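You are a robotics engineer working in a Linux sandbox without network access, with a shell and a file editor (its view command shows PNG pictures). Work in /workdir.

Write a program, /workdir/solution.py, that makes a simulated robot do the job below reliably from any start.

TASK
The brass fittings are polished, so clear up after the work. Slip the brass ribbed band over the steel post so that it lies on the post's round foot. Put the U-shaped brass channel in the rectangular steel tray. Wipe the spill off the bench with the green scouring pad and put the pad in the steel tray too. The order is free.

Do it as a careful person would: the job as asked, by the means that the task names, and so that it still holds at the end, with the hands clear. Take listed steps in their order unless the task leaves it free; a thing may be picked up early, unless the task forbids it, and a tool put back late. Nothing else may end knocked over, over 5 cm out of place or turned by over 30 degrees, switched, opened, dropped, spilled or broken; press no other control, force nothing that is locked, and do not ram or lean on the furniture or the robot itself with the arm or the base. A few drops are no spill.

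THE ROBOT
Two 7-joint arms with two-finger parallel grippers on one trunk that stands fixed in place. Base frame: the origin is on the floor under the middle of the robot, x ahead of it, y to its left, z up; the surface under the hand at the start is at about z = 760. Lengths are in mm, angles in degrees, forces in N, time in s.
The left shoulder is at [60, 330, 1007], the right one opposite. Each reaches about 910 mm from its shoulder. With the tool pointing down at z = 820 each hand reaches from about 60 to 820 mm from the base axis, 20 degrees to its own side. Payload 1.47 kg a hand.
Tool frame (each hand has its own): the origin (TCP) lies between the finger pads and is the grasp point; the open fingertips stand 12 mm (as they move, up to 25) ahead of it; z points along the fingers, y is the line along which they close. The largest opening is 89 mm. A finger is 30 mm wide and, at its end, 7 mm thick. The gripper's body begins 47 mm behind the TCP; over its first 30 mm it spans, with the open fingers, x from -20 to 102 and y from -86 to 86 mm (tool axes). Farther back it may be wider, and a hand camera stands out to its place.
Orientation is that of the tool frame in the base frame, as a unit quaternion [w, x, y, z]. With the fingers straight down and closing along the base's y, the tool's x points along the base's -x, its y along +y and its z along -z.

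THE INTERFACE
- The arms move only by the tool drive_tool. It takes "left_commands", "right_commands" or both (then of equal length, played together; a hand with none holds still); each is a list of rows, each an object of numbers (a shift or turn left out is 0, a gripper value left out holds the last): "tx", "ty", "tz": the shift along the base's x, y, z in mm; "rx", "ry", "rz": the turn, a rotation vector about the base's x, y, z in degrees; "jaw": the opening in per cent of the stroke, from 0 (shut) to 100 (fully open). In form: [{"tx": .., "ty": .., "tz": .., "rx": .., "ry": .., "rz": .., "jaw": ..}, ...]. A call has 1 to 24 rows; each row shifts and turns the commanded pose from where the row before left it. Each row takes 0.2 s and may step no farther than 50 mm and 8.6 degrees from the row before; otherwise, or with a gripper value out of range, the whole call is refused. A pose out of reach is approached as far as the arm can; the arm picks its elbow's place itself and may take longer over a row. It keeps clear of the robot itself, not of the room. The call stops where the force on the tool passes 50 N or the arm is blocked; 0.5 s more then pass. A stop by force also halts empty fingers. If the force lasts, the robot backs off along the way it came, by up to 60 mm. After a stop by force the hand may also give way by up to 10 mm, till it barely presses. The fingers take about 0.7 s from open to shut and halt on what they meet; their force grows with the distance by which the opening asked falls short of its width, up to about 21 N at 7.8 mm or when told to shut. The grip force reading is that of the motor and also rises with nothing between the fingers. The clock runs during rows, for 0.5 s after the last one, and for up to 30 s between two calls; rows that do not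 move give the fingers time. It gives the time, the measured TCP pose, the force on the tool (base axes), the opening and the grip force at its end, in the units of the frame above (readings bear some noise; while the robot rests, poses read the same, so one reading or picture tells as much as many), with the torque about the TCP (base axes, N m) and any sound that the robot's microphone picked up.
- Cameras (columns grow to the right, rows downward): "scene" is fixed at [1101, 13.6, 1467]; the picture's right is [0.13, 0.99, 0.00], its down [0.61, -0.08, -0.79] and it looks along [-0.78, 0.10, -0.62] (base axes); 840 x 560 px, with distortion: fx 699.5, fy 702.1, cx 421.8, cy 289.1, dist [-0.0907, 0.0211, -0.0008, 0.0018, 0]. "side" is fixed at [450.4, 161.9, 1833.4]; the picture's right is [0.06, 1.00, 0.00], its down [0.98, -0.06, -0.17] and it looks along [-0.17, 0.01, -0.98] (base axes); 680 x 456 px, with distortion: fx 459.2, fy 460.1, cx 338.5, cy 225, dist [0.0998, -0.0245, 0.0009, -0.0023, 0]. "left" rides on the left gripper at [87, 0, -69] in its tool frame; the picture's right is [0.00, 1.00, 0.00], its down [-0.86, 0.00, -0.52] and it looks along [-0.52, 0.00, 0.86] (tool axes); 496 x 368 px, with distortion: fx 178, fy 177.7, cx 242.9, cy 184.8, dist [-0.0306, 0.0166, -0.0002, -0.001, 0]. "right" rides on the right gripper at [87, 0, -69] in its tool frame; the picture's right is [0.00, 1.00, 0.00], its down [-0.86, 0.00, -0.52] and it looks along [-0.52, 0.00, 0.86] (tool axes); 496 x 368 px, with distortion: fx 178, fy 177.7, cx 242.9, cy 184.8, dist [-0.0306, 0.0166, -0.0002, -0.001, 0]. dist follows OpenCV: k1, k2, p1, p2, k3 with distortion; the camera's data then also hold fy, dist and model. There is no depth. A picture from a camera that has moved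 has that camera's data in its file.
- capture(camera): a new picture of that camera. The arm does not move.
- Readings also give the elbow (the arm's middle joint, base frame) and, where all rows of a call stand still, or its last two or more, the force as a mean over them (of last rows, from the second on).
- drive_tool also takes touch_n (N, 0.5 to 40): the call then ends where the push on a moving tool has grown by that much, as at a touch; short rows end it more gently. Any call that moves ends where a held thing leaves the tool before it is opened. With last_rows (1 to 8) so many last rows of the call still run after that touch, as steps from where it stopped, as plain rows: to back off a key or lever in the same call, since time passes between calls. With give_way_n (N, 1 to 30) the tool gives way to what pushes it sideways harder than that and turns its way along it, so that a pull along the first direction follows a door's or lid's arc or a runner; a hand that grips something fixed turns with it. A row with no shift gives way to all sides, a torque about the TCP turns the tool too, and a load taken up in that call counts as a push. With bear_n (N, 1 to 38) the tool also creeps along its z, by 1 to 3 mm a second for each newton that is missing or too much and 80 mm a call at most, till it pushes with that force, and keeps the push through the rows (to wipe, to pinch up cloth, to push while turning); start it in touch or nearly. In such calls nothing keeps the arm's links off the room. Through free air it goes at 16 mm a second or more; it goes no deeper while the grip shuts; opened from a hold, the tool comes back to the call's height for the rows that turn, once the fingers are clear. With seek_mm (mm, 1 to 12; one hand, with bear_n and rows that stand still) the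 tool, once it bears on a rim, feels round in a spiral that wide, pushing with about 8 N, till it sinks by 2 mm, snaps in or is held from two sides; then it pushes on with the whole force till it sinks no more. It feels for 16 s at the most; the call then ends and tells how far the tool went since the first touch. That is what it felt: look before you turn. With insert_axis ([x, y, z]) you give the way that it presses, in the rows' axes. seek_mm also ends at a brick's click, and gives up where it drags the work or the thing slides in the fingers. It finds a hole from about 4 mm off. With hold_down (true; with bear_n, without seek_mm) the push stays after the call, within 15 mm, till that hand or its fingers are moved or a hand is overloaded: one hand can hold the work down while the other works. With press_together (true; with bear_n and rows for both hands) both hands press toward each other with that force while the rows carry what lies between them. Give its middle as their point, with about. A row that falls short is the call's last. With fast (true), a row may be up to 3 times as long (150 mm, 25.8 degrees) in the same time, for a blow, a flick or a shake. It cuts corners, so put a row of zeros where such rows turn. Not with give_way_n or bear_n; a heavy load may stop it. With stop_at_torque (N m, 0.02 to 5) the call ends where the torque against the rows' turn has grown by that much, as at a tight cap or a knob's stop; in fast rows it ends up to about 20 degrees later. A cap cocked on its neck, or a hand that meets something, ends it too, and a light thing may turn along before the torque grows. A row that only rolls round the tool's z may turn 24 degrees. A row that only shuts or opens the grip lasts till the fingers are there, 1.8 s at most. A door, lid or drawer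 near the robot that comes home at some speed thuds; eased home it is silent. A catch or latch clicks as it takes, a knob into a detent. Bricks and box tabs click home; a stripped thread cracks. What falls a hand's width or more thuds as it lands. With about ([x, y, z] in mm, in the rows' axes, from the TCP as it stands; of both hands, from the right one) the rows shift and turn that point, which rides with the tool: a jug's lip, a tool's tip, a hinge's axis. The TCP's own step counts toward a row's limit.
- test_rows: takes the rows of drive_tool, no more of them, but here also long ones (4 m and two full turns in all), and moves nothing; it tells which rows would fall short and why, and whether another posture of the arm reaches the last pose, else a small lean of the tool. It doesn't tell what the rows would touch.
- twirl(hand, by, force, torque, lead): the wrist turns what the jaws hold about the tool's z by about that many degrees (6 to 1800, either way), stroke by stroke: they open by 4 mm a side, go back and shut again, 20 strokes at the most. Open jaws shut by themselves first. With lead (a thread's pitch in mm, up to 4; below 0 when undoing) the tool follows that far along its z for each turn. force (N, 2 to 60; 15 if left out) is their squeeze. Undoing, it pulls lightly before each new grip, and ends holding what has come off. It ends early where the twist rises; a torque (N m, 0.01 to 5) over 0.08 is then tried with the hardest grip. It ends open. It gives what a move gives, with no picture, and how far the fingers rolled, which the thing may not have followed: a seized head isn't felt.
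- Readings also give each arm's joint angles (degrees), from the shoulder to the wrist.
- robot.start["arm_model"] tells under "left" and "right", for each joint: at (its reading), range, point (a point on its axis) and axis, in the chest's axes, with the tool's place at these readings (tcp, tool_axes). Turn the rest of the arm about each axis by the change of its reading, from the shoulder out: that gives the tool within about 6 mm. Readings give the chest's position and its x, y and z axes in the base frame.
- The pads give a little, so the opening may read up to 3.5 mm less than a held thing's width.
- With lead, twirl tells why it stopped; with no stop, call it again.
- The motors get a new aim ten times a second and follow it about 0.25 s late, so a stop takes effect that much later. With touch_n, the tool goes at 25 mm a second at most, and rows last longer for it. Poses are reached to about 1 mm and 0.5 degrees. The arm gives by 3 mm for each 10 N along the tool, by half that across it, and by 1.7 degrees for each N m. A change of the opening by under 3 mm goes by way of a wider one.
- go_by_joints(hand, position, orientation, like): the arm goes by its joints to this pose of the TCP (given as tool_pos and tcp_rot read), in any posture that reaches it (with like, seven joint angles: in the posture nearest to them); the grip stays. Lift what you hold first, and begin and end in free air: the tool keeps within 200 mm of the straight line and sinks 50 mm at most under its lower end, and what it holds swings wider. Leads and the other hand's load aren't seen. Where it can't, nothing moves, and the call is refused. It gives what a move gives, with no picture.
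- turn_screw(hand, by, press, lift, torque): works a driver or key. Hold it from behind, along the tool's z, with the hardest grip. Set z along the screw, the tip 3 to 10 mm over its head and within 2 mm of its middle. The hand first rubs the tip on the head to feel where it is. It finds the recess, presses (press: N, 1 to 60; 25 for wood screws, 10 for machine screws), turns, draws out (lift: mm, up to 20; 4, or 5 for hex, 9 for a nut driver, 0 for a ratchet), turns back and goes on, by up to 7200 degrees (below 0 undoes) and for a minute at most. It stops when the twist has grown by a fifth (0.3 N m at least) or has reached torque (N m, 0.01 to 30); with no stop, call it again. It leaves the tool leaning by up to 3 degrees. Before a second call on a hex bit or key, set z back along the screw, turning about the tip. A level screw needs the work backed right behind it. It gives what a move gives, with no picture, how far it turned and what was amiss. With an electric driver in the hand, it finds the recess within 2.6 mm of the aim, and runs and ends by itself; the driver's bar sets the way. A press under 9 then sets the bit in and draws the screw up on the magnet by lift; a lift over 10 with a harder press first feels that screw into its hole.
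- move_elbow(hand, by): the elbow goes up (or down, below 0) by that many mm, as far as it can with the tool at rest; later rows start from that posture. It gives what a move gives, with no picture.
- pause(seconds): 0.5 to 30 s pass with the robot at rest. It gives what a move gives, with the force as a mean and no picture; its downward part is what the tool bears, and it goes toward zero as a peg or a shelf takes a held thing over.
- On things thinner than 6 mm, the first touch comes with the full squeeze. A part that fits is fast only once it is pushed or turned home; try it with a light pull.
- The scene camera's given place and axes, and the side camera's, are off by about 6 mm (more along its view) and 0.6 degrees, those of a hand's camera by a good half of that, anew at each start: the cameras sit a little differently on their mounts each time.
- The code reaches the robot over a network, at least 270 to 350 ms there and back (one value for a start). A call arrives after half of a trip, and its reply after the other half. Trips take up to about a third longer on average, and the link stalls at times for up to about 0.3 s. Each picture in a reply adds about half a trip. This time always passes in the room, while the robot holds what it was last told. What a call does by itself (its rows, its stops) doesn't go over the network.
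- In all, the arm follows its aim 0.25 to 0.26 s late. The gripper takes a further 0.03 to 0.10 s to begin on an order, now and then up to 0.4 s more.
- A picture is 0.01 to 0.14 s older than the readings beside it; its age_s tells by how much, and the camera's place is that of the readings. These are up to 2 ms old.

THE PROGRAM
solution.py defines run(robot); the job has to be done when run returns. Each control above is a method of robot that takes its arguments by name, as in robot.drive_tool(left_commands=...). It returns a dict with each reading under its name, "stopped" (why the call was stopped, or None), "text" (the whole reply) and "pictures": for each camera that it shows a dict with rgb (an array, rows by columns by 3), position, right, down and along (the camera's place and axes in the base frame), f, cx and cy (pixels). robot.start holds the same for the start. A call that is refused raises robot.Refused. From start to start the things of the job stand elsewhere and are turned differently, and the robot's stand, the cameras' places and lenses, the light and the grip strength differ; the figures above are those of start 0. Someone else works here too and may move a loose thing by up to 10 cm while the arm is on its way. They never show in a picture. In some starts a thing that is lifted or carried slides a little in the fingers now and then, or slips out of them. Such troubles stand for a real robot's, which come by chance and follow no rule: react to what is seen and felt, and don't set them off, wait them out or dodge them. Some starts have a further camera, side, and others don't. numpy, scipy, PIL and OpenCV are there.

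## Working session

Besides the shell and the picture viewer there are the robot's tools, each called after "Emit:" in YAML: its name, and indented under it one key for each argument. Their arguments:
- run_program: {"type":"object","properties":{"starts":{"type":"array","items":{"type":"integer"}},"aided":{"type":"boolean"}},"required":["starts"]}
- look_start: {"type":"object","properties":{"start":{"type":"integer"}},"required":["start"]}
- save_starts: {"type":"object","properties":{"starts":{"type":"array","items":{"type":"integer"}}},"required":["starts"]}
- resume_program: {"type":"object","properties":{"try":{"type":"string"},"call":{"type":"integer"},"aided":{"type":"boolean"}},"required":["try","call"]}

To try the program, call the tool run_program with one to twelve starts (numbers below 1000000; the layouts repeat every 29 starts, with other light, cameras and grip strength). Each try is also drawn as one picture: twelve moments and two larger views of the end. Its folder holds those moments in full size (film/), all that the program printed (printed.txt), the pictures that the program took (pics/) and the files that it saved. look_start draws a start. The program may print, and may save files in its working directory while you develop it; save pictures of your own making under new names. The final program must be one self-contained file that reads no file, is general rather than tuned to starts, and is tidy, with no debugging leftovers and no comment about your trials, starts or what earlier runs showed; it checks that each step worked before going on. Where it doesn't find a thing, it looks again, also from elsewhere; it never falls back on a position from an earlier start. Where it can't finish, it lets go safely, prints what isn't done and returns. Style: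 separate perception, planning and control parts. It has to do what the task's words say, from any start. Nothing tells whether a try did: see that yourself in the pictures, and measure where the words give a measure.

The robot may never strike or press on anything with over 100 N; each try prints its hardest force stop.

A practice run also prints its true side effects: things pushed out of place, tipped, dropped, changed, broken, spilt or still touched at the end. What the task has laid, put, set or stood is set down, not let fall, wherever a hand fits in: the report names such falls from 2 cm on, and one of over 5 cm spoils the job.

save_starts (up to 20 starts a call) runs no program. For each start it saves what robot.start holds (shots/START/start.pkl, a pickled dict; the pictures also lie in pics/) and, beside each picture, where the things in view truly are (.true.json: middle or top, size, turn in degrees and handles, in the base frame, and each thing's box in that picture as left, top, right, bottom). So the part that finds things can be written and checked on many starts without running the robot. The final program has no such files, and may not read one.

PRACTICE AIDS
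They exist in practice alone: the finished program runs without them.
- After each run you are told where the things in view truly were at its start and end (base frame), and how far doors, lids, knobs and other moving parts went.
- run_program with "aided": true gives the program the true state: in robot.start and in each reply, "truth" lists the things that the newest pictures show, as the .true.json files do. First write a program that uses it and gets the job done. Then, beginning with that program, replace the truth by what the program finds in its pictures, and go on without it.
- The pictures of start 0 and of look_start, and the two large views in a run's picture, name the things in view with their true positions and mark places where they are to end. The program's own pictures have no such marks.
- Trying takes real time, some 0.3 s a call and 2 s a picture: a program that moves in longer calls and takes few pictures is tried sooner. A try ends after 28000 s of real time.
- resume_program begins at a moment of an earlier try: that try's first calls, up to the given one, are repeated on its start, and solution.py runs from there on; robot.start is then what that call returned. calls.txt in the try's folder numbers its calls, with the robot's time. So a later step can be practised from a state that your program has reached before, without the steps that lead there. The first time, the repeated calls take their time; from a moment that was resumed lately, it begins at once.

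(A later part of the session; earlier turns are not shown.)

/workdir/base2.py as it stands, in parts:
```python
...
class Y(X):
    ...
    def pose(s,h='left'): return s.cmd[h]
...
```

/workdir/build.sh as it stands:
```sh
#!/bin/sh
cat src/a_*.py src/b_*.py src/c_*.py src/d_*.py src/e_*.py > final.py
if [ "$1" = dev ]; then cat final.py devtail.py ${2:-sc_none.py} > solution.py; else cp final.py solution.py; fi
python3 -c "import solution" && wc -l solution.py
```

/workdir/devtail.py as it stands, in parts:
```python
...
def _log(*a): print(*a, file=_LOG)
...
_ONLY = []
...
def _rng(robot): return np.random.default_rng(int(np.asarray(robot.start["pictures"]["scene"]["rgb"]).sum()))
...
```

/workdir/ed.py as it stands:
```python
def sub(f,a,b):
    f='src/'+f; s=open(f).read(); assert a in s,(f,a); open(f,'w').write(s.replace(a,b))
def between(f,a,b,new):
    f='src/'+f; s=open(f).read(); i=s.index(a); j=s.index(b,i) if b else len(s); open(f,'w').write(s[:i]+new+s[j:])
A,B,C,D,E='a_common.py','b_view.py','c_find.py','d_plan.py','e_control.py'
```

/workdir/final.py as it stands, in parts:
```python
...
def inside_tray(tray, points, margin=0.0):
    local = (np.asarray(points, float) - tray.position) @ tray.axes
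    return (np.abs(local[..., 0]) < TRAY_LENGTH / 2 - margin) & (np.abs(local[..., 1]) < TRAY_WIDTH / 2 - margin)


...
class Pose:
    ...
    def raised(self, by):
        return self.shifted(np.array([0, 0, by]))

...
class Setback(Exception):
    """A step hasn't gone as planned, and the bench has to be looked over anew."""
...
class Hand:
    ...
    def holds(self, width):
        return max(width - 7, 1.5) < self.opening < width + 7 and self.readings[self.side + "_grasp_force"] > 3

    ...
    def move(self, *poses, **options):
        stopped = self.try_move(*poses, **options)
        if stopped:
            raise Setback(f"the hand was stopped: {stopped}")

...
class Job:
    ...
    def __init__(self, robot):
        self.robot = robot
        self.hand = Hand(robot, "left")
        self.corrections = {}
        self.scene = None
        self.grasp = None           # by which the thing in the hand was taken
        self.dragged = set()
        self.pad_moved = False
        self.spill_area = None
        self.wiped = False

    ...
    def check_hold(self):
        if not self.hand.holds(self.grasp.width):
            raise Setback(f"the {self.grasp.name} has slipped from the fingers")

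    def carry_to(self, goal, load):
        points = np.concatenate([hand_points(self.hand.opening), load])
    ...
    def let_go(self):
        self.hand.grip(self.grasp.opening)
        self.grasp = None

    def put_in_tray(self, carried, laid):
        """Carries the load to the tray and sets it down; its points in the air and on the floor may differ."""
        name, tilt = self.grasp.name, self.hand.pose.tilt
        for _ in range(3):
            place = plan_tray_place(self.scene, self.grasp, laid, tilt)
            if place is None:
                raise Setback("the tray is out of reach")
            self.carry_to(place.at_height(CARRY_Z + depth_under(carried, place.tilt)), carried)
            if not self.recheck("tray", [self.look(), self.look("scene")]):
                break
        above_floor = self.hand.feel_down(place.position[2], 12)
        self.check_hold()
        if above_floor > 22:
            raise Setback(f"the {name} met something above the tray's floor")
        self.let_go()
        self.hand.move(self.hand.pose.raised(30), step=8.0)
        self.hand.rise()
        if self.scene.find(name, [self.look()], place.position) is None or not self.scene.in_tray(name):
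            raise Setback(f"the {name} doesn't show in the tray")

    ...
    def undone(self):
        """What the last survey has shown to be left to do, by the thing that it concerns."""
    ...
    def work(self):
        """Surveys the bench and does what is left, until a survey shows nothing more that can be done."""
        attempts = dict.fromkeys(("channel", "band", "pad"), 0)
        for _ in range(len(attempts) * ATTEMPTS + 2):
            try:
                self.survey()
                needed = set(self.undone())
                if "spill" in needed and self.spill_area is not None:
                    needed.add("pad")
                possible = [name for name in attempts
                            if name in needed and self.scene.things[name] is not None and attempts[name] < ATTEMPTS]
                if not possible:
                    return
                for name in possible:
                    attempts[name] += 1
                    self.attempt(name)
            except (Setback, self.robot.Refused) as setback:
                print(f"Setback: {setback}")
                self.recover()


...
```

```bash
cd /workdir && cat src/a_common.py src/b_view.py
```

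```text
"""Clear up after polishing: channel into the tray, band onto the post, wipe, pad into the tray.

Lengths are in mm and angles in degrees; places are in the robot's base frame.
The file has three parts: perception, planning and control.
"""
import contextlib
import copy
import itertools
from dataclasses import dataclass, replace

import cv2
import numpy as np
from scipy import ndimage, optimize
from scipy.spatial.transform import Rotation

# ======================================================================================
# Sizes of the things
# ======================================================================================

BENCH_Z = 760.0
POST_RADIUS, POST_BORE, POST_HEIGHT = 19.0, 17.0, 166.0
FOOT_RADIUS, FOOT_HEIGHT = 50.0, 6.0
BAND_RADIUS, BAND_HEIGHT = 40.5, 30.0
CHANNEL_LENGTH, CHANNEL_WIDTH, CHANNEL_TALL, CHANNEL_LOW, CHANNEL_SHEET = 80.0, 60.0, 40.0, 12.0, 2.0
TRAY_LENGTH, TRAY_WIDTH, TRAY_HEIGHT, TRAY_FLOOR = 260.0, 180.0, 40.0, 4.0
PAD_LENGTH, PAD_WIDTH, PAD_THICKNESS = 100.0, 70.0, 7.0
FULL_OPENING = 89.0


def heading(yaw):
    """The level unit vector that points along yaw."""
    return np.array([np.cos(np.radians(yaw)), np.sin(np.radians(yaw)), 0.0])


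def turn(axes, angles):
    return Rotation.from_euler(axes, angles, degrees=True).as_matrix()


def box_corners(low, high):
    return np.array(list(itertools.product(*zip(low, high))), float)


def box_surface(low, high, spacing=10.0):
    ticks = [np.linspace(a, b, int(np.ceil((b - a) / spacing)) + 1) for a, b in zip(low, high)]
    points = np.stack(np.meshgrid(*ticks, indexing="ij"), -1).reshape(-1, 3)
    return points[((points == low) | (points == high)).any(axis=1)]


def flat_distance(a, b):
    return float(np.hypot(a[0] - b[0], a[1] - b[1]))


def fingertip_reach(opening):
    """How far the fingertips stand ahead of the TCP; they swing forward as they close."""
    return 25.0 - 13.0 * (opening / FULL_OPENING) ** 3


# ======================================================================================
# Perception
# ======================================================================================

class Grid:
    """A level raster over the bench; rows run along x and columns along y."""

    def __init__(self, low, high, step):
        self.low, self.step = np.array(low[:2], float), float(step)
        self.x, self.y = np.meshgrid(np.arange(low[0], high[0], step), np.arange(low[1], high[1], step),
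                                     indexing="ij")
        self.shape = self.x.shape

    @classmethod
    def around(cls, centre, reach, step):
        centre = np.asarray(centre[:2], float)
        return cls(centre - reach, centre + reach, step)

    def points(self, z):
        return np.stack([self.x, self.y, np.full(self.shape, float(z))], -1)

    def place(self, cell):
        return self.low + self.step * np.asarray(cell, float)

    def distance(self, point):
        return np.hypot(self.x - point[0], self.y - point[1])

    def sample(self, image, points):
        cells = (np.asarray(points)[..., :2] - self.low) / self.step
        return ndimage.map_coordinates(image, np.moveaxis(cells, -1, 0), order=1, mode="nearest")


WORK_AREA = ((180.0, -460.0), (900.0, 800.0))


class Camera:
    """A lens with its place; a correction is a shift and a turn along the camera's own axes."""

    def __init__(self, picture, correction=np.zeros(6)):
        given = Rotation.from_matrix(np.array([picture[k] for k in ("right", "down", "along")]).T)
        self.origin = np.asarray(picture["position"], float) + given.apply(correction[:3])
        self.axes = (given * Rotation.from_rotvec(correction[3:], degrees=True)).as_matrix()
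        self.focal = np.array([picture["f"], picture.get("fy", picture["f"])], float)
        self.centre = np.array([picture["cx"], picture["cy"]], float)
        self.distortion = np.asarray(picture.get("dist", np.zeros(5)), float)

    def project(self, points):
        """Pixels (column, row) of points; those far outside the view land outside the picture."""
        local = (np.asarray(points, float) - self.origin) @ self.axes
        x, y = np.moveaxis(local[..., :2] / np.maximum(local[..., 2:], 1.0), -1, 0)
        k1, k2, p1, p2, k3 = self.distortion
        r2 = np.minimum(x * x + y * y, 3.5)
        gain = 1 + r2 * (k1 + r2 * (k2 + r2 * k3))
        bent = np.stack([x * gain + 2 * p1 * x * y + p2 * (r2 + 2 * x * x),
                         y * gain + p1 * (r2 + 2 * y * y) + 2 * p2 * x * y], -1)
        return np.clip(bent * self.focal + self.centre, -3000, 3000)

    def on_plane(self, pixels, z):
        """Where the rays through the pixels meet the level plane at height z."""
        matrix = np.array([[self.focal[0], 0, self.centre[0]], [0, self.focal[1], self.centre[1]], [0, 0, 1]])
        ideal = cv2.undistortPoints(np.asarray(pixels, float).reshape(-1, 1, 2), matrix, self.distortion)[:, 0]
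        rays = np.c_[ideal, np.ones(len(ideal))] @ self.axes.T
        return self.origin + rays * ((z - self.origin[2]) / np.minimum(rays[:, 2], -1e-3))[:, None]

    def pixel_size(self, points):
        """The length that one pixel covers on a level surface at these points."""
        rays = np.asarray(points, float) - self.origin
        length = np.linalg.norm(rays, axis=-1)
        depth = np.maximum(rays @ self.axes[:, 2], 1.0)
        return depth / self.focal[0] * np.sqrt(depth / np.maximum(-rays[..., 2], 1.0)) * (length / depth) ** 0.25


class View(Camera):
    """A picture, with its colours expressed relative to the bench so that light and tint drop out."""

    def __init__(self, name, picture, correction=np.zeros(6), hand=None):
        super().__init__(picture, correction)
        self.name, self.picture, self.hand = name, picture, hand
        rgb = np.asarray(picture["rgb"], np.float32)[..., :3]
        self.valid = self._unobstructed(rgb.shape[:2])
        self.log = np.log(rgb + 6.0)
        self.log -= self._bench_colour()
        self.light = self.log.mean(axis=2)
        self.red = self.log[..., 0] - self.log[..., 1]
        self.blue = self.log[..., 2] - self.log[..., 1]

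    def corrected(self, correction):
        return View(self.name, self.picture, correction, self.hand)

    def without(self, points):
        """The same view, blind where the convex body with these corners stands."""
        view = copy.copy(self)
        view.valid = self.valid.copy()
        ahead = points[(points - self.origin) @ self.axes[:, 2] > 15]
        if len(ahead):
            cv2.fillConvexPoly(view.valid, cv2.convexHull(self.project(ahead).astype(np.int32)), 0)
        return view

    def without_pad(self):
        """The same view, blind on and right beside the pad, which is nearly black where it is wet."""
        view = copy.copy(self)
        view.valid = self.valid * ~ndimage.binary_dilation((self.green() > 0.3) | (self.light < -0.9), iterations=4)
        return view

    def _unobstructed(self, shape):
        """All of the picture but the gripper that carries the camera."""
        mask = np.ones(shape, np.uint8)
        if self.hand is not None:
            position, axes, opening = self.hand
            half, tip = opening / 2, fingertip_reach(opening)
            parts = [box_corners((-20, -60, -60), (22, 60, -46))]
            for side in (np.array([1, 1, 1]), np.array([1, -1, 1])):
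                parts.append(side * box_corners((-15, half, -30), (15, half + 9, tip)))
                parts.append(side * np.r_[box_corners((-15, half, tip - 40), (15, half + 17, tip - 28)),
                                          box_corners((-10, 15, -60), (10, 42 + half, -56 + tip))])
            for part in parts:
                outline = cv2.convexHull(self.project(position + part @ axes.T).astype(np.int32))
                cv2.fillConvexPoly(mask, outline, 0)
            body_row = self.project(position + axes @ np.array([22.0, 0.0, -46.0]))[1]
            mask[int(body_row):] = 0
            mask = cv2.erode(mask, np.ones((7, 7), np.uint8))
        return mask.astype(np.float32)

    def _bench_colour(self):
        """The commonest colour on the part of the work area that is in view."""
        points = Grid((300, -400), (700, 620), 8).points(BENCH_Z)
        weight = self.read(self.valid, points) / self.pixel_size(points) ** 2
        colours = self.read(self.log, points)[weight > 0]
        weight = weight[weight > 0]
        if len(weight) < 50:
            return np.median(self.log[self.valid > 0], axis=0)
        tints = np.c_[colours[:, 0] - colours[:, 1], colours[:, 2] - colours[:, 1]]
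        weight = weight * np.clip(tints[:, 0] - tints[:, 1], 0.02, 0.3) * (colours.mean(axis=1) > 4.0)
        weight += 1e-9
        counts, reds, blues = np.histogram2d(*tints.T, bins=100, range=[(-0.4, 0.6), (-0.8, 0.2)], weights=weight)
        peak = np.unravel_index(ndimage.gaussian_filter(counts, 2).argmax(), counts.shape)
        near = np.linalg.norm(tints - [reds[peak[0]], blues[peak[1]]], axis=1) < 0.05
        return np.median(colours[near] if near.any() else colours, axis=0)

    def read(self, image, points):
        """The image's values at a two-dimensional array of points; zero outside the picture."""
        pixels = self.project(points).astype(np.float32)
        return cv2.remap(image, pixels[..., 0], pixels[..., 1], cv2.INTER_LINEAR)

    def seen(self, points, coarsest=4.0):
        return (self.read(self.valid, points) > 0.99) & (self.pixel_size(points) < coarsest)

    def brass(self):
        """How surely each pixel is brass, from 0 to 1."""
        yellow = -self.blue - 1.5 * np.maximum(self.red - 0.12, 0) - 2.0 * np.maximum(-self.red - 0.22, 0)
        yellow += np.clip(self.red, 0, 0.06) * np.clip(-self.light / 0.5, 0, 1)
        return np.clip((yellow - 0.07) / 0.11, 0, 1) * self.valid

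    def steel(self):
        """How surely each pixel is the tray's grey, from 0 to 1."""
        return np.clip(self.blue - self.red - 0.08, 0, 0.12) / 0.12 * (self.light > -1.3) * self.valid

    def green(self):
        """How surely each pixel is the scouring pad's green, from 0 to 1."""
        return np.clip((-self.red - 0.21) / 0.15, 0, 1) * (self.blue < 0.08) * self.valid


def bench_texture(view, grid):
    """The view's fine detail laid out on the grid, and where the view shows it sharply."""
    points = grid.points(BENCH_Z)
    flat = view.read(view.light, points)
    detail = cv2.GaussianBlur(flat, (0, 0), 0.8) - cv2.GaussianBlur(flat, (0, 0), 5)
    return np.tanh(12 * detail), view.seen(points, 2.8)


def texture_matches(first, second, grid, reach):
    """Pairs of places at which two textures show the same patch of the bench."""
    textures, seen = zip(first, second)
    half, slack = 14, int(reach / grid.step)
    inside = ndimage.minimum_filter(seen[0] & seen[1], 2 * half + 5)
    pairs = []
    for i in range(half + slack, grid.shape[0] - half - slack, 20):
        for j in range(half + slack, grid.shape[1] - half - slack, 20):
            if not inside[i, j]:
                continue
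            patch = textures[0][i - half:i + half + 1, j - half:j + half + 1]
            window = textures[1][i - half - slack:i + half + slack + 1, j - half - slack:j + half + slack + 1]
            score = cv2.matchTemplate(window, patch, cv2.TM_CCOEFF_NORMED)
            a, b = np.unravel_index(score.argmax(), score.shape)
            if score[a, b] < 0.55 or not (0 < a < 2 * slack and 0 < b < 2 * slack):
                continue
            lines = np.array([score[a - 1:a + 2, b], score[a, b - 1:b + 2]])
            curvature = 2 * lines[:, 1] - lines[:, 0] - lines[:, 2]
            if curvature.min() > 0.02:
                shift = np.array([a, b]) - slack + (lines[:, 2] - lines[:, 0]) / (2 * curvature)
                pairs.append([[*grid.place((i, j)), BENCH_Z], [*grid.place(shift + (i, j)), BENCH_Z]])
    return np.array(pairs).reshape(-1, 2, 3)


def calibrate(views):
    """Corrections for the cameras' mounts that make all the views agree on the bench's texture."""
    names = sorted({view.name for view in views})
    doubt = np.array([[3.5] * 3 + [0.35] * 3 if name == "left" else [8.0] * 3 + [0.6] * 3 for name in names])
    grid = Grid(*WORK_AREA, 1.5)
    found = np.zeros((len(names), 6))
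    for reach, tolerance in ((36, 3.0), (9, 0.6)):
        views = [view.corrected(found[names.index(view.name)]) for view in views]
        textures = [bench_texture(view, grid) for view in views]
        links = []
        for i, j in itertools.combinations(range(len(views)), 2):
            pairs = texture_matches(textures[i], textures[j], grid, reach)
            if len(pairs):
                links.append((i, j, views[i].project(pairs[:, 0]), views[j].project(pairs[:, 1])))

        def misfit(values):
            values = values.reshape(-1, 6)
            cameras = [Camera(view.picture, values[names.index(view.name)]) for view in views]
            gaps = [(cameras[i].on_plane(a, BENCH_Z) - cameras[j].on_plane(b, BENCH_Z))[:, :2].ravel()
                    for i, j, a, b in links]
            return np.concatenate(gaps + [tolerance * (values / doubt).ravel()])

        found = optimize.least_squares(misfit, found.ravel(), loss="cauchy", f_scale=tolerance,
                                       x_scale=doubt.ravel(), ftol=1e-4, max_nfev=25).x.reshape(-1, 6)
    return dict(zip(names, found))
```

```bash
cd /workdir && cat src/c_find.py
```

```text
@dataclass
class Thing:
    """Where a thing's middle is, how it is turned, and how well the pictures agree with that."""
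    position: np.ndarray
    axes: np.ndarray
    score: float

    @property
    def yaw(self):
        return float(np.degrees(np.arctan2(self.axes[1, 0], self.axes[0, 0])))

    def carry(self, points):
        return self.position + np.asarray(points, float) @ self.axes.T


UNSEEN = Thing(np.zeros(3), np.eye(3), 0.0)


def best_of(things):
    return max(things, key=lambda thing: thing.score)


def has_moved(name, before, after):
    """Whether two sightings of a thing differ by more than the pictures' errors."""
    turned = (after.yaw - before.yaw + 90) % 180 - 90 if name in ("channel", "tray") else 0
    return flat_distance(before.position, after.position) > 8 or abs(turned) > 6


def view_weights(views, points):
    return np.array([view.seen(points) / np.maximum(view.pixel_size(points), 1.2) ** 2 for view in views])


def fuse(views, grid, z, image_of):
    """The mean of one kind of image over the views, laid out on the level plane at height z."""
    points = grid.points(z)
    weights = view_weights(views, points)
    layers = np.array([view.read(image_of(view), points) for view in views])
    return ((weights * layers).sum(axis=0) / (weights.sum(axis=0) + 0.02)).astype(np.float32)


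def edge_field(views, grid, z):
    """Edges at height z as complex numbers: the size is their strength, the angle twice their normal's."""
    points = grid.points(z)
    weights = view_weights(views, points)
    field = np.zeros(grid.shape, complex)
    for view, weight in zip(views, weights):
        squares = 0
        for image, gain in ((view.light, 1.0), (view.blue, 2.0)):
            flat = cv2.GaussianBlur(view.read(image, points), (0, 0), 0.8)
            along_x, along_y = np.gradient(flat * gain, grid.step)
            squares = squares + (along_x + 1j * along_y) ** 2
        field += ndimage.minimum_filter(weight, 5) * squares / (np.abs(squares) + 0.025 ** 2)
    return field / (weights.sum(axis=0) + 0.02)


def circle_outline(radius):
    angles = np.linspace(0, 2 * np.pi, 90, endpoint=False)
    return radius * np.c_[np.cos(angles), np.sin(angles)], angles


def tray_outline(yaw):
    """Points on the straight parts of the tray's rim, with the directions of their normals."""
    points, normals = [], []
    for side, (out, along) in enumerate([(TRAY_LENGTH, TRAY_WIDTH), (TRAY_WIDTH, TRAY_LENGTH)] * 2):
        for offset in np.arange(-along / 2 + 15, along / 2 - 14, 3.0):
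            points.append((out / 2 - 1.5) * heading(yaw + 90 * side) + offset * heading(yaw + 90 * side + 90))
            normals.append(np.radians(yaw + 90 * side))
    return np.array(points)[:, :2], np.array(normals)


def outline_score(field, grid, centre, outline):
    points, normals = outline
    return float(np.mean((grid.sample(field, centre + points) * np.exp(-2j * normals)).real))


def outline_scores(field, grid, outline):
    """outline_score for every cell of the grid as the centre."""
    points, normals = outline
    cells = np.round(points / grid.step).astype(int)
    half = np.abs(cells).max()
    kernel = np.zeros((2 * half + 1,) * 2, complex)
    np.add.at(kernel, tuple((cells + half).T), np.exp(2j * normals) / len(normals))
    return sum(cv2.filter2D(part(field).astype(np.float32), -1, part(kernel).astype(np.float32),
                            borderType=cv2.BORDER_CONSTANT) for part in (np.real, np.imag))


def climb(score, start, steps):
    """The parameters near start with the highest score, and that score."""
    start, steps = np.asarray(start, float), np.asarray(steps, float)
    result = optimize.minimize(lambda u: -score(start + steps * u), np.zeros(len(start)), method="Nelder-Mead",
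                               options=dict(initial_simplex=np.r_[np.zeros((1, len(start))), np.eye(len(start))],
                                            xatol=0.04, fatol=1e-3, maxfev=70 * len(start)))
    return start + steps * result.x, -float(result.fun)


def search_grid(near, reach, step):
    return Grid(*WORK_AREA, step) if near is None else Grid.around(near, reach, step)


def find_post(views, near=None):
    """The post, by the rim of its foot and the mouth of its tube; the position is the foot's top."""
    rings = ((BENCH_Z + FOOT_HEIGHT - 1, circle_outline(FOOT_RADIUS)),
             (BENCH_Z + POST_HEIGHT, circle_outline(POST_BORE + 0.5)))
    grid = search_grid(near, 190, 2.5)
    foot, mouth = (outline_scores(edge_field(views, grid, z), grid, outline) for z, outline in rings)
    scores = np.minimum(foot, 0.7 * ndimage.maximum_filter(mouth, 3))
    guess = grid.place(np.unravel_index(scores.argmax(), grid.shape))
    grid = Grid.around(guess, 66, 1.0)
    fields = [ndimage.gaussian_filter(edge_field(views, grid, z), 1.0) for z, _ in rings]
    centre, score = climb(lambda c: np.mean([outline_score(field, grid, c, outline)
                                             for field, (_, outline) in zip(fields, rings)]), guess, (2, 2))
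    return Thing(np.r_[centre, BENCH_Z + FOOT_HEIGHT], np.eye(3), score)


def find_tray(views, near=None):
    """The tray, by its rim and its grey; the position is the middle of its floor."""
    grid = search_grid(near, 290, 2.5)
    field = ndimage.gaussian_filter(edge_field(views, grid, BENCH_Z + TRAY_HEIGHT), 1.0)
    grey = ndimage.uniform_filter(fuse(views, grid, BENCH_Z + TRAY_HEIGHT, View.steel), int(150 / grid.step))
    yaws = np.arange(0, 180, 2.5)
    scores = np.array([outline_scores(field, grid, tray_outline(yaw)) for yaw in yaws]) * np.clip(2 * grey, 0, 1)
    best = np.unravel_index(scores.argmax(), scores.shape)
    pose, score = climb(lambda p: outline_score(field, grid, p[:2], tray_outline(p[2])),
                        [*grid.place(best[1:]), yaws[best[0]]], (2, 2, 1))
    return Thing(np.r_[pose[:2], BENCH_Z + TRAY_FLOOR], turn("z", pose[2]), min(score, 1.5 * scores[best]))


def band_parts():
    """The ribbed band as convex pieces around its middle."""
    profile = np.array([(35.0, -15.0), (39.2, -6.5), (39.2, 6.5), (35.0, 15.0), (33.0, 15.0), (33.0, -15.0)])
    spokes = [np.outer(profile[:, 0], heading(yaw)) + np.outer(profile[:, 1], (0, 0, 1)) for yaw in range(0, 361, 15)]
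    return np.array([np.r_[a, b] for a, b in zip(spokes, spokes[1:])])


def channel_parts():
    """The channel's floor, tall wall and low wall, around the middle of its bounding box."""
    x, y, z = CHANNEL_LENGTH / 2, CHANNEL_WIDTH / 2, CHANNEL_TALL / 2
    return np.array([box_corners((-x, -y, -z), (x, y, CHANNEL_SHEET - z)),
                     box_corners((-x, y - CHANNEL_SHEET, -z), (x, y, z)),
                     box_corners((-x, -y, -z), (x, CHANNEL_SHEET - y, CHANNEL_LOW - z))])


SHAPES = {"band": band_parts(), "channel": channel_parts(),
          "pad": box_corners((-0.5,) * 3, (0.5,) * 3)[None] * (PAD_LENGTH, PAD_WIDTH, PAD_THICKNESS)}
CHANNEL_SLOPE = np.degrees(np.arctan2(CHANNEL_TALL - CHANNEL_LOW, CHANNEL_WIDTH - CHANNEL_SHEET))
TIPPED = {"band": [turn("x", 90)],
          "channel": [turn("x", -90), turn("x", 180 - CHANNEL_SLOPE), turn("y", 90), turn("y", -90)]}
PROPPED = {"band": [turn("x", 30)], "channel": [turn("x", 35), turn("x", -35), turn("y", 28), turn("y", -28)]}
CLEAR_FIT = {"band": 0.9, "channel": 0.96}
POOREST_FIT = 0.7


def past_post(views, post):
    """The views without the post's tube, which hides things and mirrors their colours."""
    ring = np.c_[circle_outline(POST_RADIUS + 1.5)[0][::6], np.zeros(15)] + post.position
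    tube = np.concatenate([ring + (0, 0, height) for height in np.linspace(0, POST_HEIGHT - FOOT_HEIGHT, 9)])
    return [view.without(tube) for view in views]


def past_tray(view, tray, place):
    """The view without those walls of the tray that stand before the place, unless brass shows in front of them."""
    half = np.array([TRAY_LENGTH / 2, TRAY_WIDTH / 2, TRAY_HEIGHT - TRAY_FLOOR])
    corners, clear = box_corners((*-half[:2], -TRAY_FLOOR), half), view
    camera, thing = (np.array([view.origin, place]) - tray.position) @ tray.axes
    for axis, side in itertools.product((0, 1), (1, -1)):
        if (side * camera[axis] > half[axis]) != (side * thing[axis] > half[axis]):
            clear = clear.without(tray.carry(corners[side * corners[:, axis] > 0]))
    clear = copy.copy(clear)
    clear.valid = np.maximum(clear.valid, view.brass() > 0.3)
    return clear


class Silhouette:
    """The brass that some views show around one place, for comparing with a shape's outline."""

    def __init__(self, views, centre, reach=62):
        self.windows = []
        for view in views:
            size = view.valid.shape[::-1]
            pixels = view.project(centre + box_corners((-reach, -reach, -25), (reach, reach, 35)))
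            low = np.clip(pixels.min(axis=0), 0, size).astype(int)
            high = np.clip(pixels.max(axis=0), 0, size).astype(int)
            if (high - low).min() < 12:
                continue
            crop = np.s_[low[1]:high[1], low[0]:high[0]]
            self.windows.append((view, low, view.brass()[crop], view.valid[crop]))

    def overlap(self, parts):
        """How well the parts' outline matches the brass, from 0 to 1."""
        shared = total = 0.0
        for view, low, brass, valid in self.windows:
            drawn = np.zeros((3 * brass.shape[0], 3 * brass.shape[1]), np.uint8)
            for corners in np.round(((view.project(parts) - low) * 3 + 1) * 8).astype(np.int32):
                cv2.fillConvexPoly(drawn, cv2.convexHull(corners), 255, shift=3)
            drawn = cv2.resize(drawn, brass.shape[::-1], interpolation=cv2.INTER_AREA).astype(np.float32)
            drawn = cv2.GaussianBlur(drawn, (5, 5), 0.8) * valid / 255
            shared += float((drawn * brass).sum())
            total += float((drawn * drawn).sum() + (brass * brass).sum())
        return 2 * shared / (total + 20)


def resting(kind, rest, x, y, yaw, floor):
    axes = turn("z", yaw) @ rest
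    return Thing(np.array([x, y, floor - (SHAPES[kind] @ axes[2]).min()]), axes, 0.0)


def fit_resting(kind, rest, silhouette, centre, floor):
    """The best place and turn for a brass thing that rests in one given way."""
    def score(pose):
        return silhouette.overlap(resting(kind, rest, *pose, floor).carry(SHAPES[kind]))

    if kind == "band" and rest[2, 2] > 0.9:
        pose, best = climb(lambda p: score([*p, 0]), centre[:2], (5, 5))
        return replace(resting(kind, rest, *pose, 0, floor), score=best)
    likeliest = max(range(0, 360, 15), key=lambda yaw: score([*centre[:2], yaw]))
    pose, _ = max((climb(score, [*centre[:2], likeliest + quarter], (8, 8, 15)) for quarter in (0, 90, 180, 270)),
                  key=lambda fit: fit[1])
    pose, best = climb(score, pose, (2, 2, 3))
    return replace(resting(kind, rest, *pose, floor), score=best)


def fit_propped(kind, lean, silhouette, centre, floor):
    """The best place and turn for a brass thing that leans on something, at about the given slant."""
    start = fit_resting(kind, lean, silhouette, centre, floor)

    def posed(values):
        return resting(kind, turn("xy", values[3:]) @ start.axes, *values[:3], floor)

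    values, score = climb(lambda v: silhouette.overlap(posed(v).carry(SHAPES[kind])),
                          [*start.position[:2], 0, 0, 0], (3, 3, 5, 8, 8))
    return replace(posed(values), score=score)


def fit_fallen(kind, silhouette, centre, floor):
    """The best tipped or propped pose; its score is marked down, so that it has to beat a flat one clearly."""
    options = [(0.015, fit_resting(kind, rest, silhouette, centre, floor)) for rest in TIPPED[kind]]
    options += [(0.025, fit_propped(kind, lean, silhouette, centre, floor)) for lean in PROPPED[kind]]
    return best_of(replace(fit, score=fit.score - doubt) for doubt, fit in options)


def best_views(views, centre, count):
    """The views that show a place best; a hand's views come first as no arm can hide the place in them."""
    points = Grid.around(centre, 50, 10).points(BENCH_Z + 15)
    merit = [weight.mean() * (1.0 if view.hand is not None else 0.05)
             for view, weight in zip(views, view_weights(views, points))]
    return [views[i] for i in np.argsort(merit)[::-1][:count] if merit[i] > 0.25 * max(merit)]


def share_in_view(views, points):
    return float(np.any([view.seen(points) for view in views], axis=0).mean())


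def inside_tray(tray, points, margin=0.0):
    local = (np.asarray(points, float) - tray.position) @ tray.axes
    return (np.abs(local[..., 0]) < TRAY_LENGTH / 2 - margin) & (np.abs(local[..., 1]) < TRAY_WIDTH / 2 - margin)


def floor_height(point, post, tray):
    """The height of what a thing at this place lies on."""
    if inside_tray(tray, np.r_[point[:2], 0]):
        return BENCH_Z + TRAY_FLOOR
    if flat_distance(point, post.position) < FOOT_RADIUS:
        return BENCH_Z + FOOT_HEIGHT
    return BENCH_Z


def brass_patches(views, grid):
    """The middles of the largest patches of brass, leaving out those as orange as wood or polish."""
    disc = (Grid.around((0, 0), 46.5, grid.step).distance((-1.5, -1.5)) < 45).astype(np.float32) * grid.step ** 2
    area, redness = (cv2.GaussianBlur(cv2.filter2D(fuse(views, grid, BENCH_Z + 12, image_of), -1, disc,
                                                   borderType=cv2.BORDER_CONSTANT), (0, 0), 3)
                     for image_of in (View.brass, lambda view: view.brass() * view.red))
    peaks = np.argwhere((area == ndimage.maximum_filter(area, 19)) & (area > 500) & (redness < 0.078 * area))
    return [np.r_[grid.place(cell), BENCH_Z + 15] for cell in sorted(peaks, key=lambda cell: -area[tuple(cell)])[:4]]


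def fit_patch(views, centre, post, tray):
    """The best fits of the band and of the channel to one patch of brass."""
    floor = floor_height(centre, post, tray)
    silhouette = Silhouette([past_tray(view, tray, centre) for view in best_views(views, centre, 3)], centre)
    fits = {kind: fit_resting(kind, np.eye(3), silhouette, centre, floor) for kind in CLEAR_FIT}
    if any(fit.score > CLEAR_FIT[kind] for kind, fit in fits.items()):
        return fits
    return {kind: best_of([fit, fit_fallen(kind, silhouette, centre, floor)]) for kind, fit in fits.items()}


def find_brass(views, post, tray, near=None):
    """The band and the channel. The patches of brass are dealt out to suit both; then each is sought beside
    the other, as two things that touch make only one patch."""
    def patches(views, near):
        return [fit_patch(views, centre, post, tray) for centre in brass_patches(views, search_grid(near, 190, 3.0))
                if near is None or flat_distance(centre, near) < 135]

    def if_shown(kind, fit, views):
        return fit if share_in_view(views, fit.carry(SHAPES[kind])) > 0.6 else UNSEEN

    views = past_post(views, post)
    deals = [{"band": first["band"], "channel": second["channel"]} for first, second in
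             itertools.permutations(patches(views, near) + [dict.fromkeys(CLEAR_FIT, UNSEEN)] * 2, 2)]
    deal = max(deals, key=lambda deal: sum(max(fit.score, POOREST_FIT - 0.15) for fit in deal.values()))
    found = {kind: if_shown(kind, fit, views) for kind, fit in deal.items()}
    for kind, other in 2 * (("band", "channel"), ("channel", "band")):
        if found[kind].score < CLEAR_FIT[kind] and found[other] is not UNSEEN:
            rest = [view.without(found[other].carry(SHAPES[other]).reshape(-1, 3)) for view in views]
            beside = [if_shown(kind, patch[kind], rest) for patch in patches(rest, found[other].position)]
            found[kind] = best_of([found[kind], *beside])
    return found


def refit_brass(kind, view, thing):
    """The thing as one close view shows it, starting from where it is believed to be."""
    silhouette = Silhouette([view], thing.position)

    def moved(change):
        return Thing(thing.position + (*change[:2], 0), turn("z", change[2]) @ thing.axes, 0.0)

    change, score = climb(lambda c: silhouette.overlap(moved(c).carry(SHAPES[kind])), (0, 0, 0), (3, 3, 3))
    return replace(moved(change), score=score)


def refit_held_band(view, band):
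    """The band in the fingers, by its dark outline; it can slide between them, along its x and z, and tip."""
    shade = cv2.GaussianBlur(view.light + view.blue, (0, 0), 0.8)
    doubt = np.array([5.0, 5.0, 8.0, 8.0])

    def slid(change):
        return Thing(band.carry((change[0], 0, change[1])), band.axes @ turn("yx", change[2:]), 0.0)

    def read(image, pixels):
        return ndimage.map_coordinates(image, pixels[:, ::-1].T, order=1, mode="nearest")

    def contrast(change, depth):
        corners = view.project(slid(change).carry(SHAPES["band"].reshape(-1, 3)))
        corners = corners[cv2.convexHull(corners.astype(np.float32), returnPoints=False)[:, 0]]
        sides = np.repeat(np.roll(corners, -1, axis=0) - corners, 4, axis=0)
        shares = np.tile([[0.125], [0.375], [0.625], [0.875]], (len(corners), 1))
        pixels = np.repeat(corners, 4, axis=0) + sides * shares
        lengths = np.linalg.norm(sides, axis=1) + 1e-9
        outward = depth * sides[:, ::-1] * (1, -1) / lengths[:, None]
        weights = lengths * read(view.valid, pixels)
        steps = np.tanh(read(shade, pixels + outward) - read(shade, pixels - outward))
        return float(weights @ steps / (weights.sum() + 1)) - 0.01 * np.sum((change / doubt) ** 2)

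    fits = []
    for start in ((0, 0, 0, 0), (0, 8, 0, 0), (0, -8, 0, 0), (8, 0, 0, 0), (-8, 0, 0, 0)):
        coarse, _ = climb(lambda c: contrast(c, 7) + contrast(c, 3), start, 0.6 * doubt)
        fits.append(climb(lambda c: contrast(c, 1.5), coarse, 0.2 * doubt))
    change, score = max(fits, key=lambda fit: fit[1])
    return replace(slid(change), score=score)


def find_pad(views, near=None):
    """The pad: its middle and the direction of its long side; the score is the share of it that shows."""
    grid = search_grid(near, 190, 1.5)
    green = fuse(views, grid, BENCH_Z + PAD_THICKNESS, View.green)
    mask = ndimage.binary_opening(ndimage.binary_closing(green > 0.4, iterations=2), iterations=4)
    labels, count = ndimage.label(mask)
    if not count:
        return UNSEEN
    cells = np.argwhere(labels == 1 + np.argmax(np.bincount(labels.ravel())[1:]))
    corners = cv2.boxPoints(cv2.minAreaRect(cells.astype(np.float32)))
    long_side = max(corners[1] - corners[0], corners[2] - corners[1], key=np.linalg.norm)
    yaw = np.degrees(np.arctan2(long_side[1], long_side[0]))
    share = len(cells) * grid.step ** 2 / (PAD_LENGTH * PAD_WIDTH)
    return Thing(np.r_[grid.place(cells.mean(axis=0)), BENCH_Z + PAD_THICKNESS / 2], turn("z", yaw),
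                 min(share, 1 / share))


def find_bench_edge(views):
    """The x at which the bench begins; nearer than that the views show the darker floor."""
    grid = Grid((WORK_AREA[0][0], -100), (600, 600), 3.0)
    bright = np.median(fuse(views, grid, BENCH_Z, lambda view: view.light + 1), axis=1) > 0.72
    return float(grid.x[np.argmax(ndimage.binary_opening(bright, iterations=5)), 0])


def bare_bench(views, grid):
    """The cells that at least one view shows in the bench's own colour."""
    points = grid.points(BENCH_Z)
    bare = np.zeros(grid.shape, bool)
    for view in views:
        red, blue, light = (cv2.GaussianBlur(view.read(image, points), (0, 0), 2 / grid.step)
                            for image in (view.red, view.blue, view.light))
        bare |= view.seen(points) & (np.hypot(red, blue) < 0.045) & (light > -0.5)
    return bare


def tint_and_light(views, grid):
    """How much greyer and how much lighter than the bench each cell is."""
    return [cv2.GaussianBlur(fuse(views, grid, BENCH_Z, image_of), (0, 0), 1.2 / grid.step)
            for image_of in (lambda view: view.blue - view.red, lambda view: view.light)]


def wet_cells(tint, light):
    """The cells with the look of a film of liquid: a little greyer than the bench, or glinting."""
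    return (tint > 0.06) & ((tint < 0.24) | (light > 0.15)) & (light > -0.45)


def find_spill(views, grid, excluded):
    """The cells of the largest wet patch that lets the bench show through and has bare bench all round, or None."""
    tint, light = tint_and_light(views, grid)
    labels, count = ndimage.label(ndimage.binary_opening(wet_cells(tint, light) & ~excluded, iterations=2))
    bare = bare_bench(views, grid)
    for label in np.argsort(-np.bincount(labels.ravel())[1:])[:20] + 1 if count else ():
        patch = ndimage.binary_fill_holes(labels == label)
        if patch.sum() * grid.step ** 2 < 1500 or np.median(tint[patch]) > 0.135 or abs(np.median(light[patch])) > 0.22:
            continue
        outside = ndimage.distance_transform_edt(~patch) * grid.step
        surround = (outside > 8) & (outside < 20) & ~excluded
        if surround.any() and bare[surround].mean() > 0.8:
            return patch
    return None


def footprint(grid, points, margin=0.0):
    """The cells within the margin of the points' convex outline."""
    cells = (np.reshape(points, (-1, 3))[:, 1::-1] - grid.low[::-1]) / grid.step
    outside = np.ones(grid.shape, np.uint8)
    cv2.fillConvexPoly(outside, cv2.convexHull(np.round(cells).astype(np.int32)), 0)
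    return cv2.distanceTransform(outside, cv2.DIST_L2, 5) * grid.step <= margin


SMEAR_REACH = 60.0      # how far a wipe can push liquid beyond the spill


class Scene:
    """All that is known about the bench; a thing that hasn't been found is None."""

    grid = Grid(*WORK_AREA, 2.5)
    LEAST_SCORE = {"post": 0.4, "tray": 0.36, "band": POOREST_FIT, "channel": POOREST_FIT, "pad": 0.4}

    def __init__(self, views):
        hand_views = [view for view in views if view.hand is not None]
        self.things = dict.fromkeys(self.LEAST_SCORE)
        self.edge = find_bench_edge(hand_views)
        self.spill = self.clutter = None
        for name in self.things:
            self.find(name, views)
        if self.post is None or self.tray is None:
            return
        self.find_spill(hand_views)
        foreign = ~bare_bench(self.of_bench(views), self.grid) & ~self.accounted_for(self.grid)
        if self.spill is not None:
            foreign &= ~footprint(self.grid, self.spill, 10)
        self.clutter = ndimage.binary_opening(foreign, iterations=1)

    @property
    def post(self):
        return self.things["post"]

    @property
    def tray(self):
        return self.things["tray"]

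    def find(self, name, views, near=None):
        """Looks for a thing in the views and takes note of it if they show it."""
        if name in ("band", "channel") and (self.post is None or self.tray is None):
            return None
        if name in ("band", "channel"):
            thing = find_brass(views, self.post, self.tray, near)[name]
        else:
            thing = {"post": find_post, "tray": find_tray, "pad": find_pad}[name](views, near)
        if thing.score < self.LEAST_SCORE[name] or thing.position[0] < self.edge - 10:
            return None
        self.things[name] = thing
        return thing

    def accounted_for(self, grid):
        """The cells that lie off the bench or under one of the things."""
        cells = (grid.x < self.edge + 8) | (grid.distance(self.post.position) < FOOT_RADIUS + 8)
        cells |= inside_tray(self.tray, grid.points(BENCH_Z), -14)
        for name, shape in SHAPES.items():
            if self.things[name] is not None:
                cells |= footprint(grid, self.things[name].carry(shape), 8)
        return cells

    def of_bench(self, views):
        """The views without the post and the tray, whose steel has much the colour of a wet bench."""
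        half = np.array([TRAY_LENGTH, TRAY_WIDTH]) / 2 + 5
        tray = self.tray.carry(box_surface((*-half, -TRAY_FLOOR), (*half, TRAY_HEIGHT), 30))
        return [view.without(tray) for view in past_post(views, self.post)]

    def find_spill(self, views):
        patch = find_spill(self.of_bench(views), self.grid, self.accounted_for(self.grid))
        self.spill = None if patch is None else self.grid.points(BENCH_Z)[patch]

    def wet_spots(self, views, area):
        """The points in and around the area that the views show wet, and the share of it that they show at all."""
        views = self.of_bench(views)
        grid = Grid(area.min(axis=0) - SMEAR_REACH, area.max(axis=0) + SMEAR_REACH, 1.0)
        clutter = self.grid.sample(ndimage.binary_dilation(self.clutter, iterations=3).astype(np.float32),
                                   grid.points(BENCH_Z)) > 0
        around = footprint(grid, area, SMEAR_REACH) & ~self.accounted_for(grid) & (footprint(grid, area, 20) | ~clutter)
        seen = np.any([view.seen(grid.points(BENCH_Z), 2.0) for view in views], axis=0)
        wet = ndimage.binary_opening(wet_cells(*tint_and_light(views, grid)) & around & seen, iterations=1)
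        return grid.points(BENCH_Z)[wet], float(seen[around].mean())

    def in_tray(self, name):
        """A channel that shows right at the wall may be leaning on it; a creased pad is smaller than its shape."""
        thing, margin = self.things[name], 6 if name == "channel" else -6
        return thing is not None and bool(inside_tray(self.tray, thing.carry(SHAPES[name]), margin).all())

    def band_on_post(self):
        band = self.things["band"]
        return band is not None and flat_distance(band.position, self.post.position) < 20
```

```bash
cd /workdir && cp -r src src_before_fallen && python3 - <<'EOF'
from ed import *
sub(E,"""        self.dragged = set()
""","""        self.dragged = set()
        self.fallen = set()         # to be taken up and set down anew, even where they have landed in the tray
""")
sub(E,"""        if not self.hand.holds(self.grasp.width):
            raise Setback(f"the {self.grasp.name} has slipped from the fingers")
""","""        if not self.hand.holds(self.grasp.width):
            self.fallen |= {self.grasp.name} - {"band"}
            raise Setback(f"the {self.grasp.name} has slipped from the fingers")
""")
sub(E,"""        self.let_go()
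        self.hand.move(self.hand.pose.raised(30), step=8.0)
""","""        self.let_go()
        self.fallen.discard(name)
        self.hand.move(self.hand.pose.raised(30), step=8.0)
""")
sub(E,"needed = set(self.undone())\n","needed = set(self.undone()) | self.fallen\n")
EOF
cat > sc_f.py <<'EOF'
def _scenario(robot):
    r = _rng(robot); u = r.uniform()
    if r.uniform() < 0.6:
        _ONLY[:] = ["channel"]; _log("MODE channel")
        return ["channel", lambda p, job: bool(inside_tray(job.scene.tray, p, 30 + 20 * u))]
    _log("MODE pad")
    return ["pad", lambda p, job: job.wiped and bool(inside_tray(job.scene.tray, p, 30 + 20 * u))]
EOF
awk 'length>120' src/*.py; ./build.sh dev sc_f.py
```

```text
1733 solution.py
```

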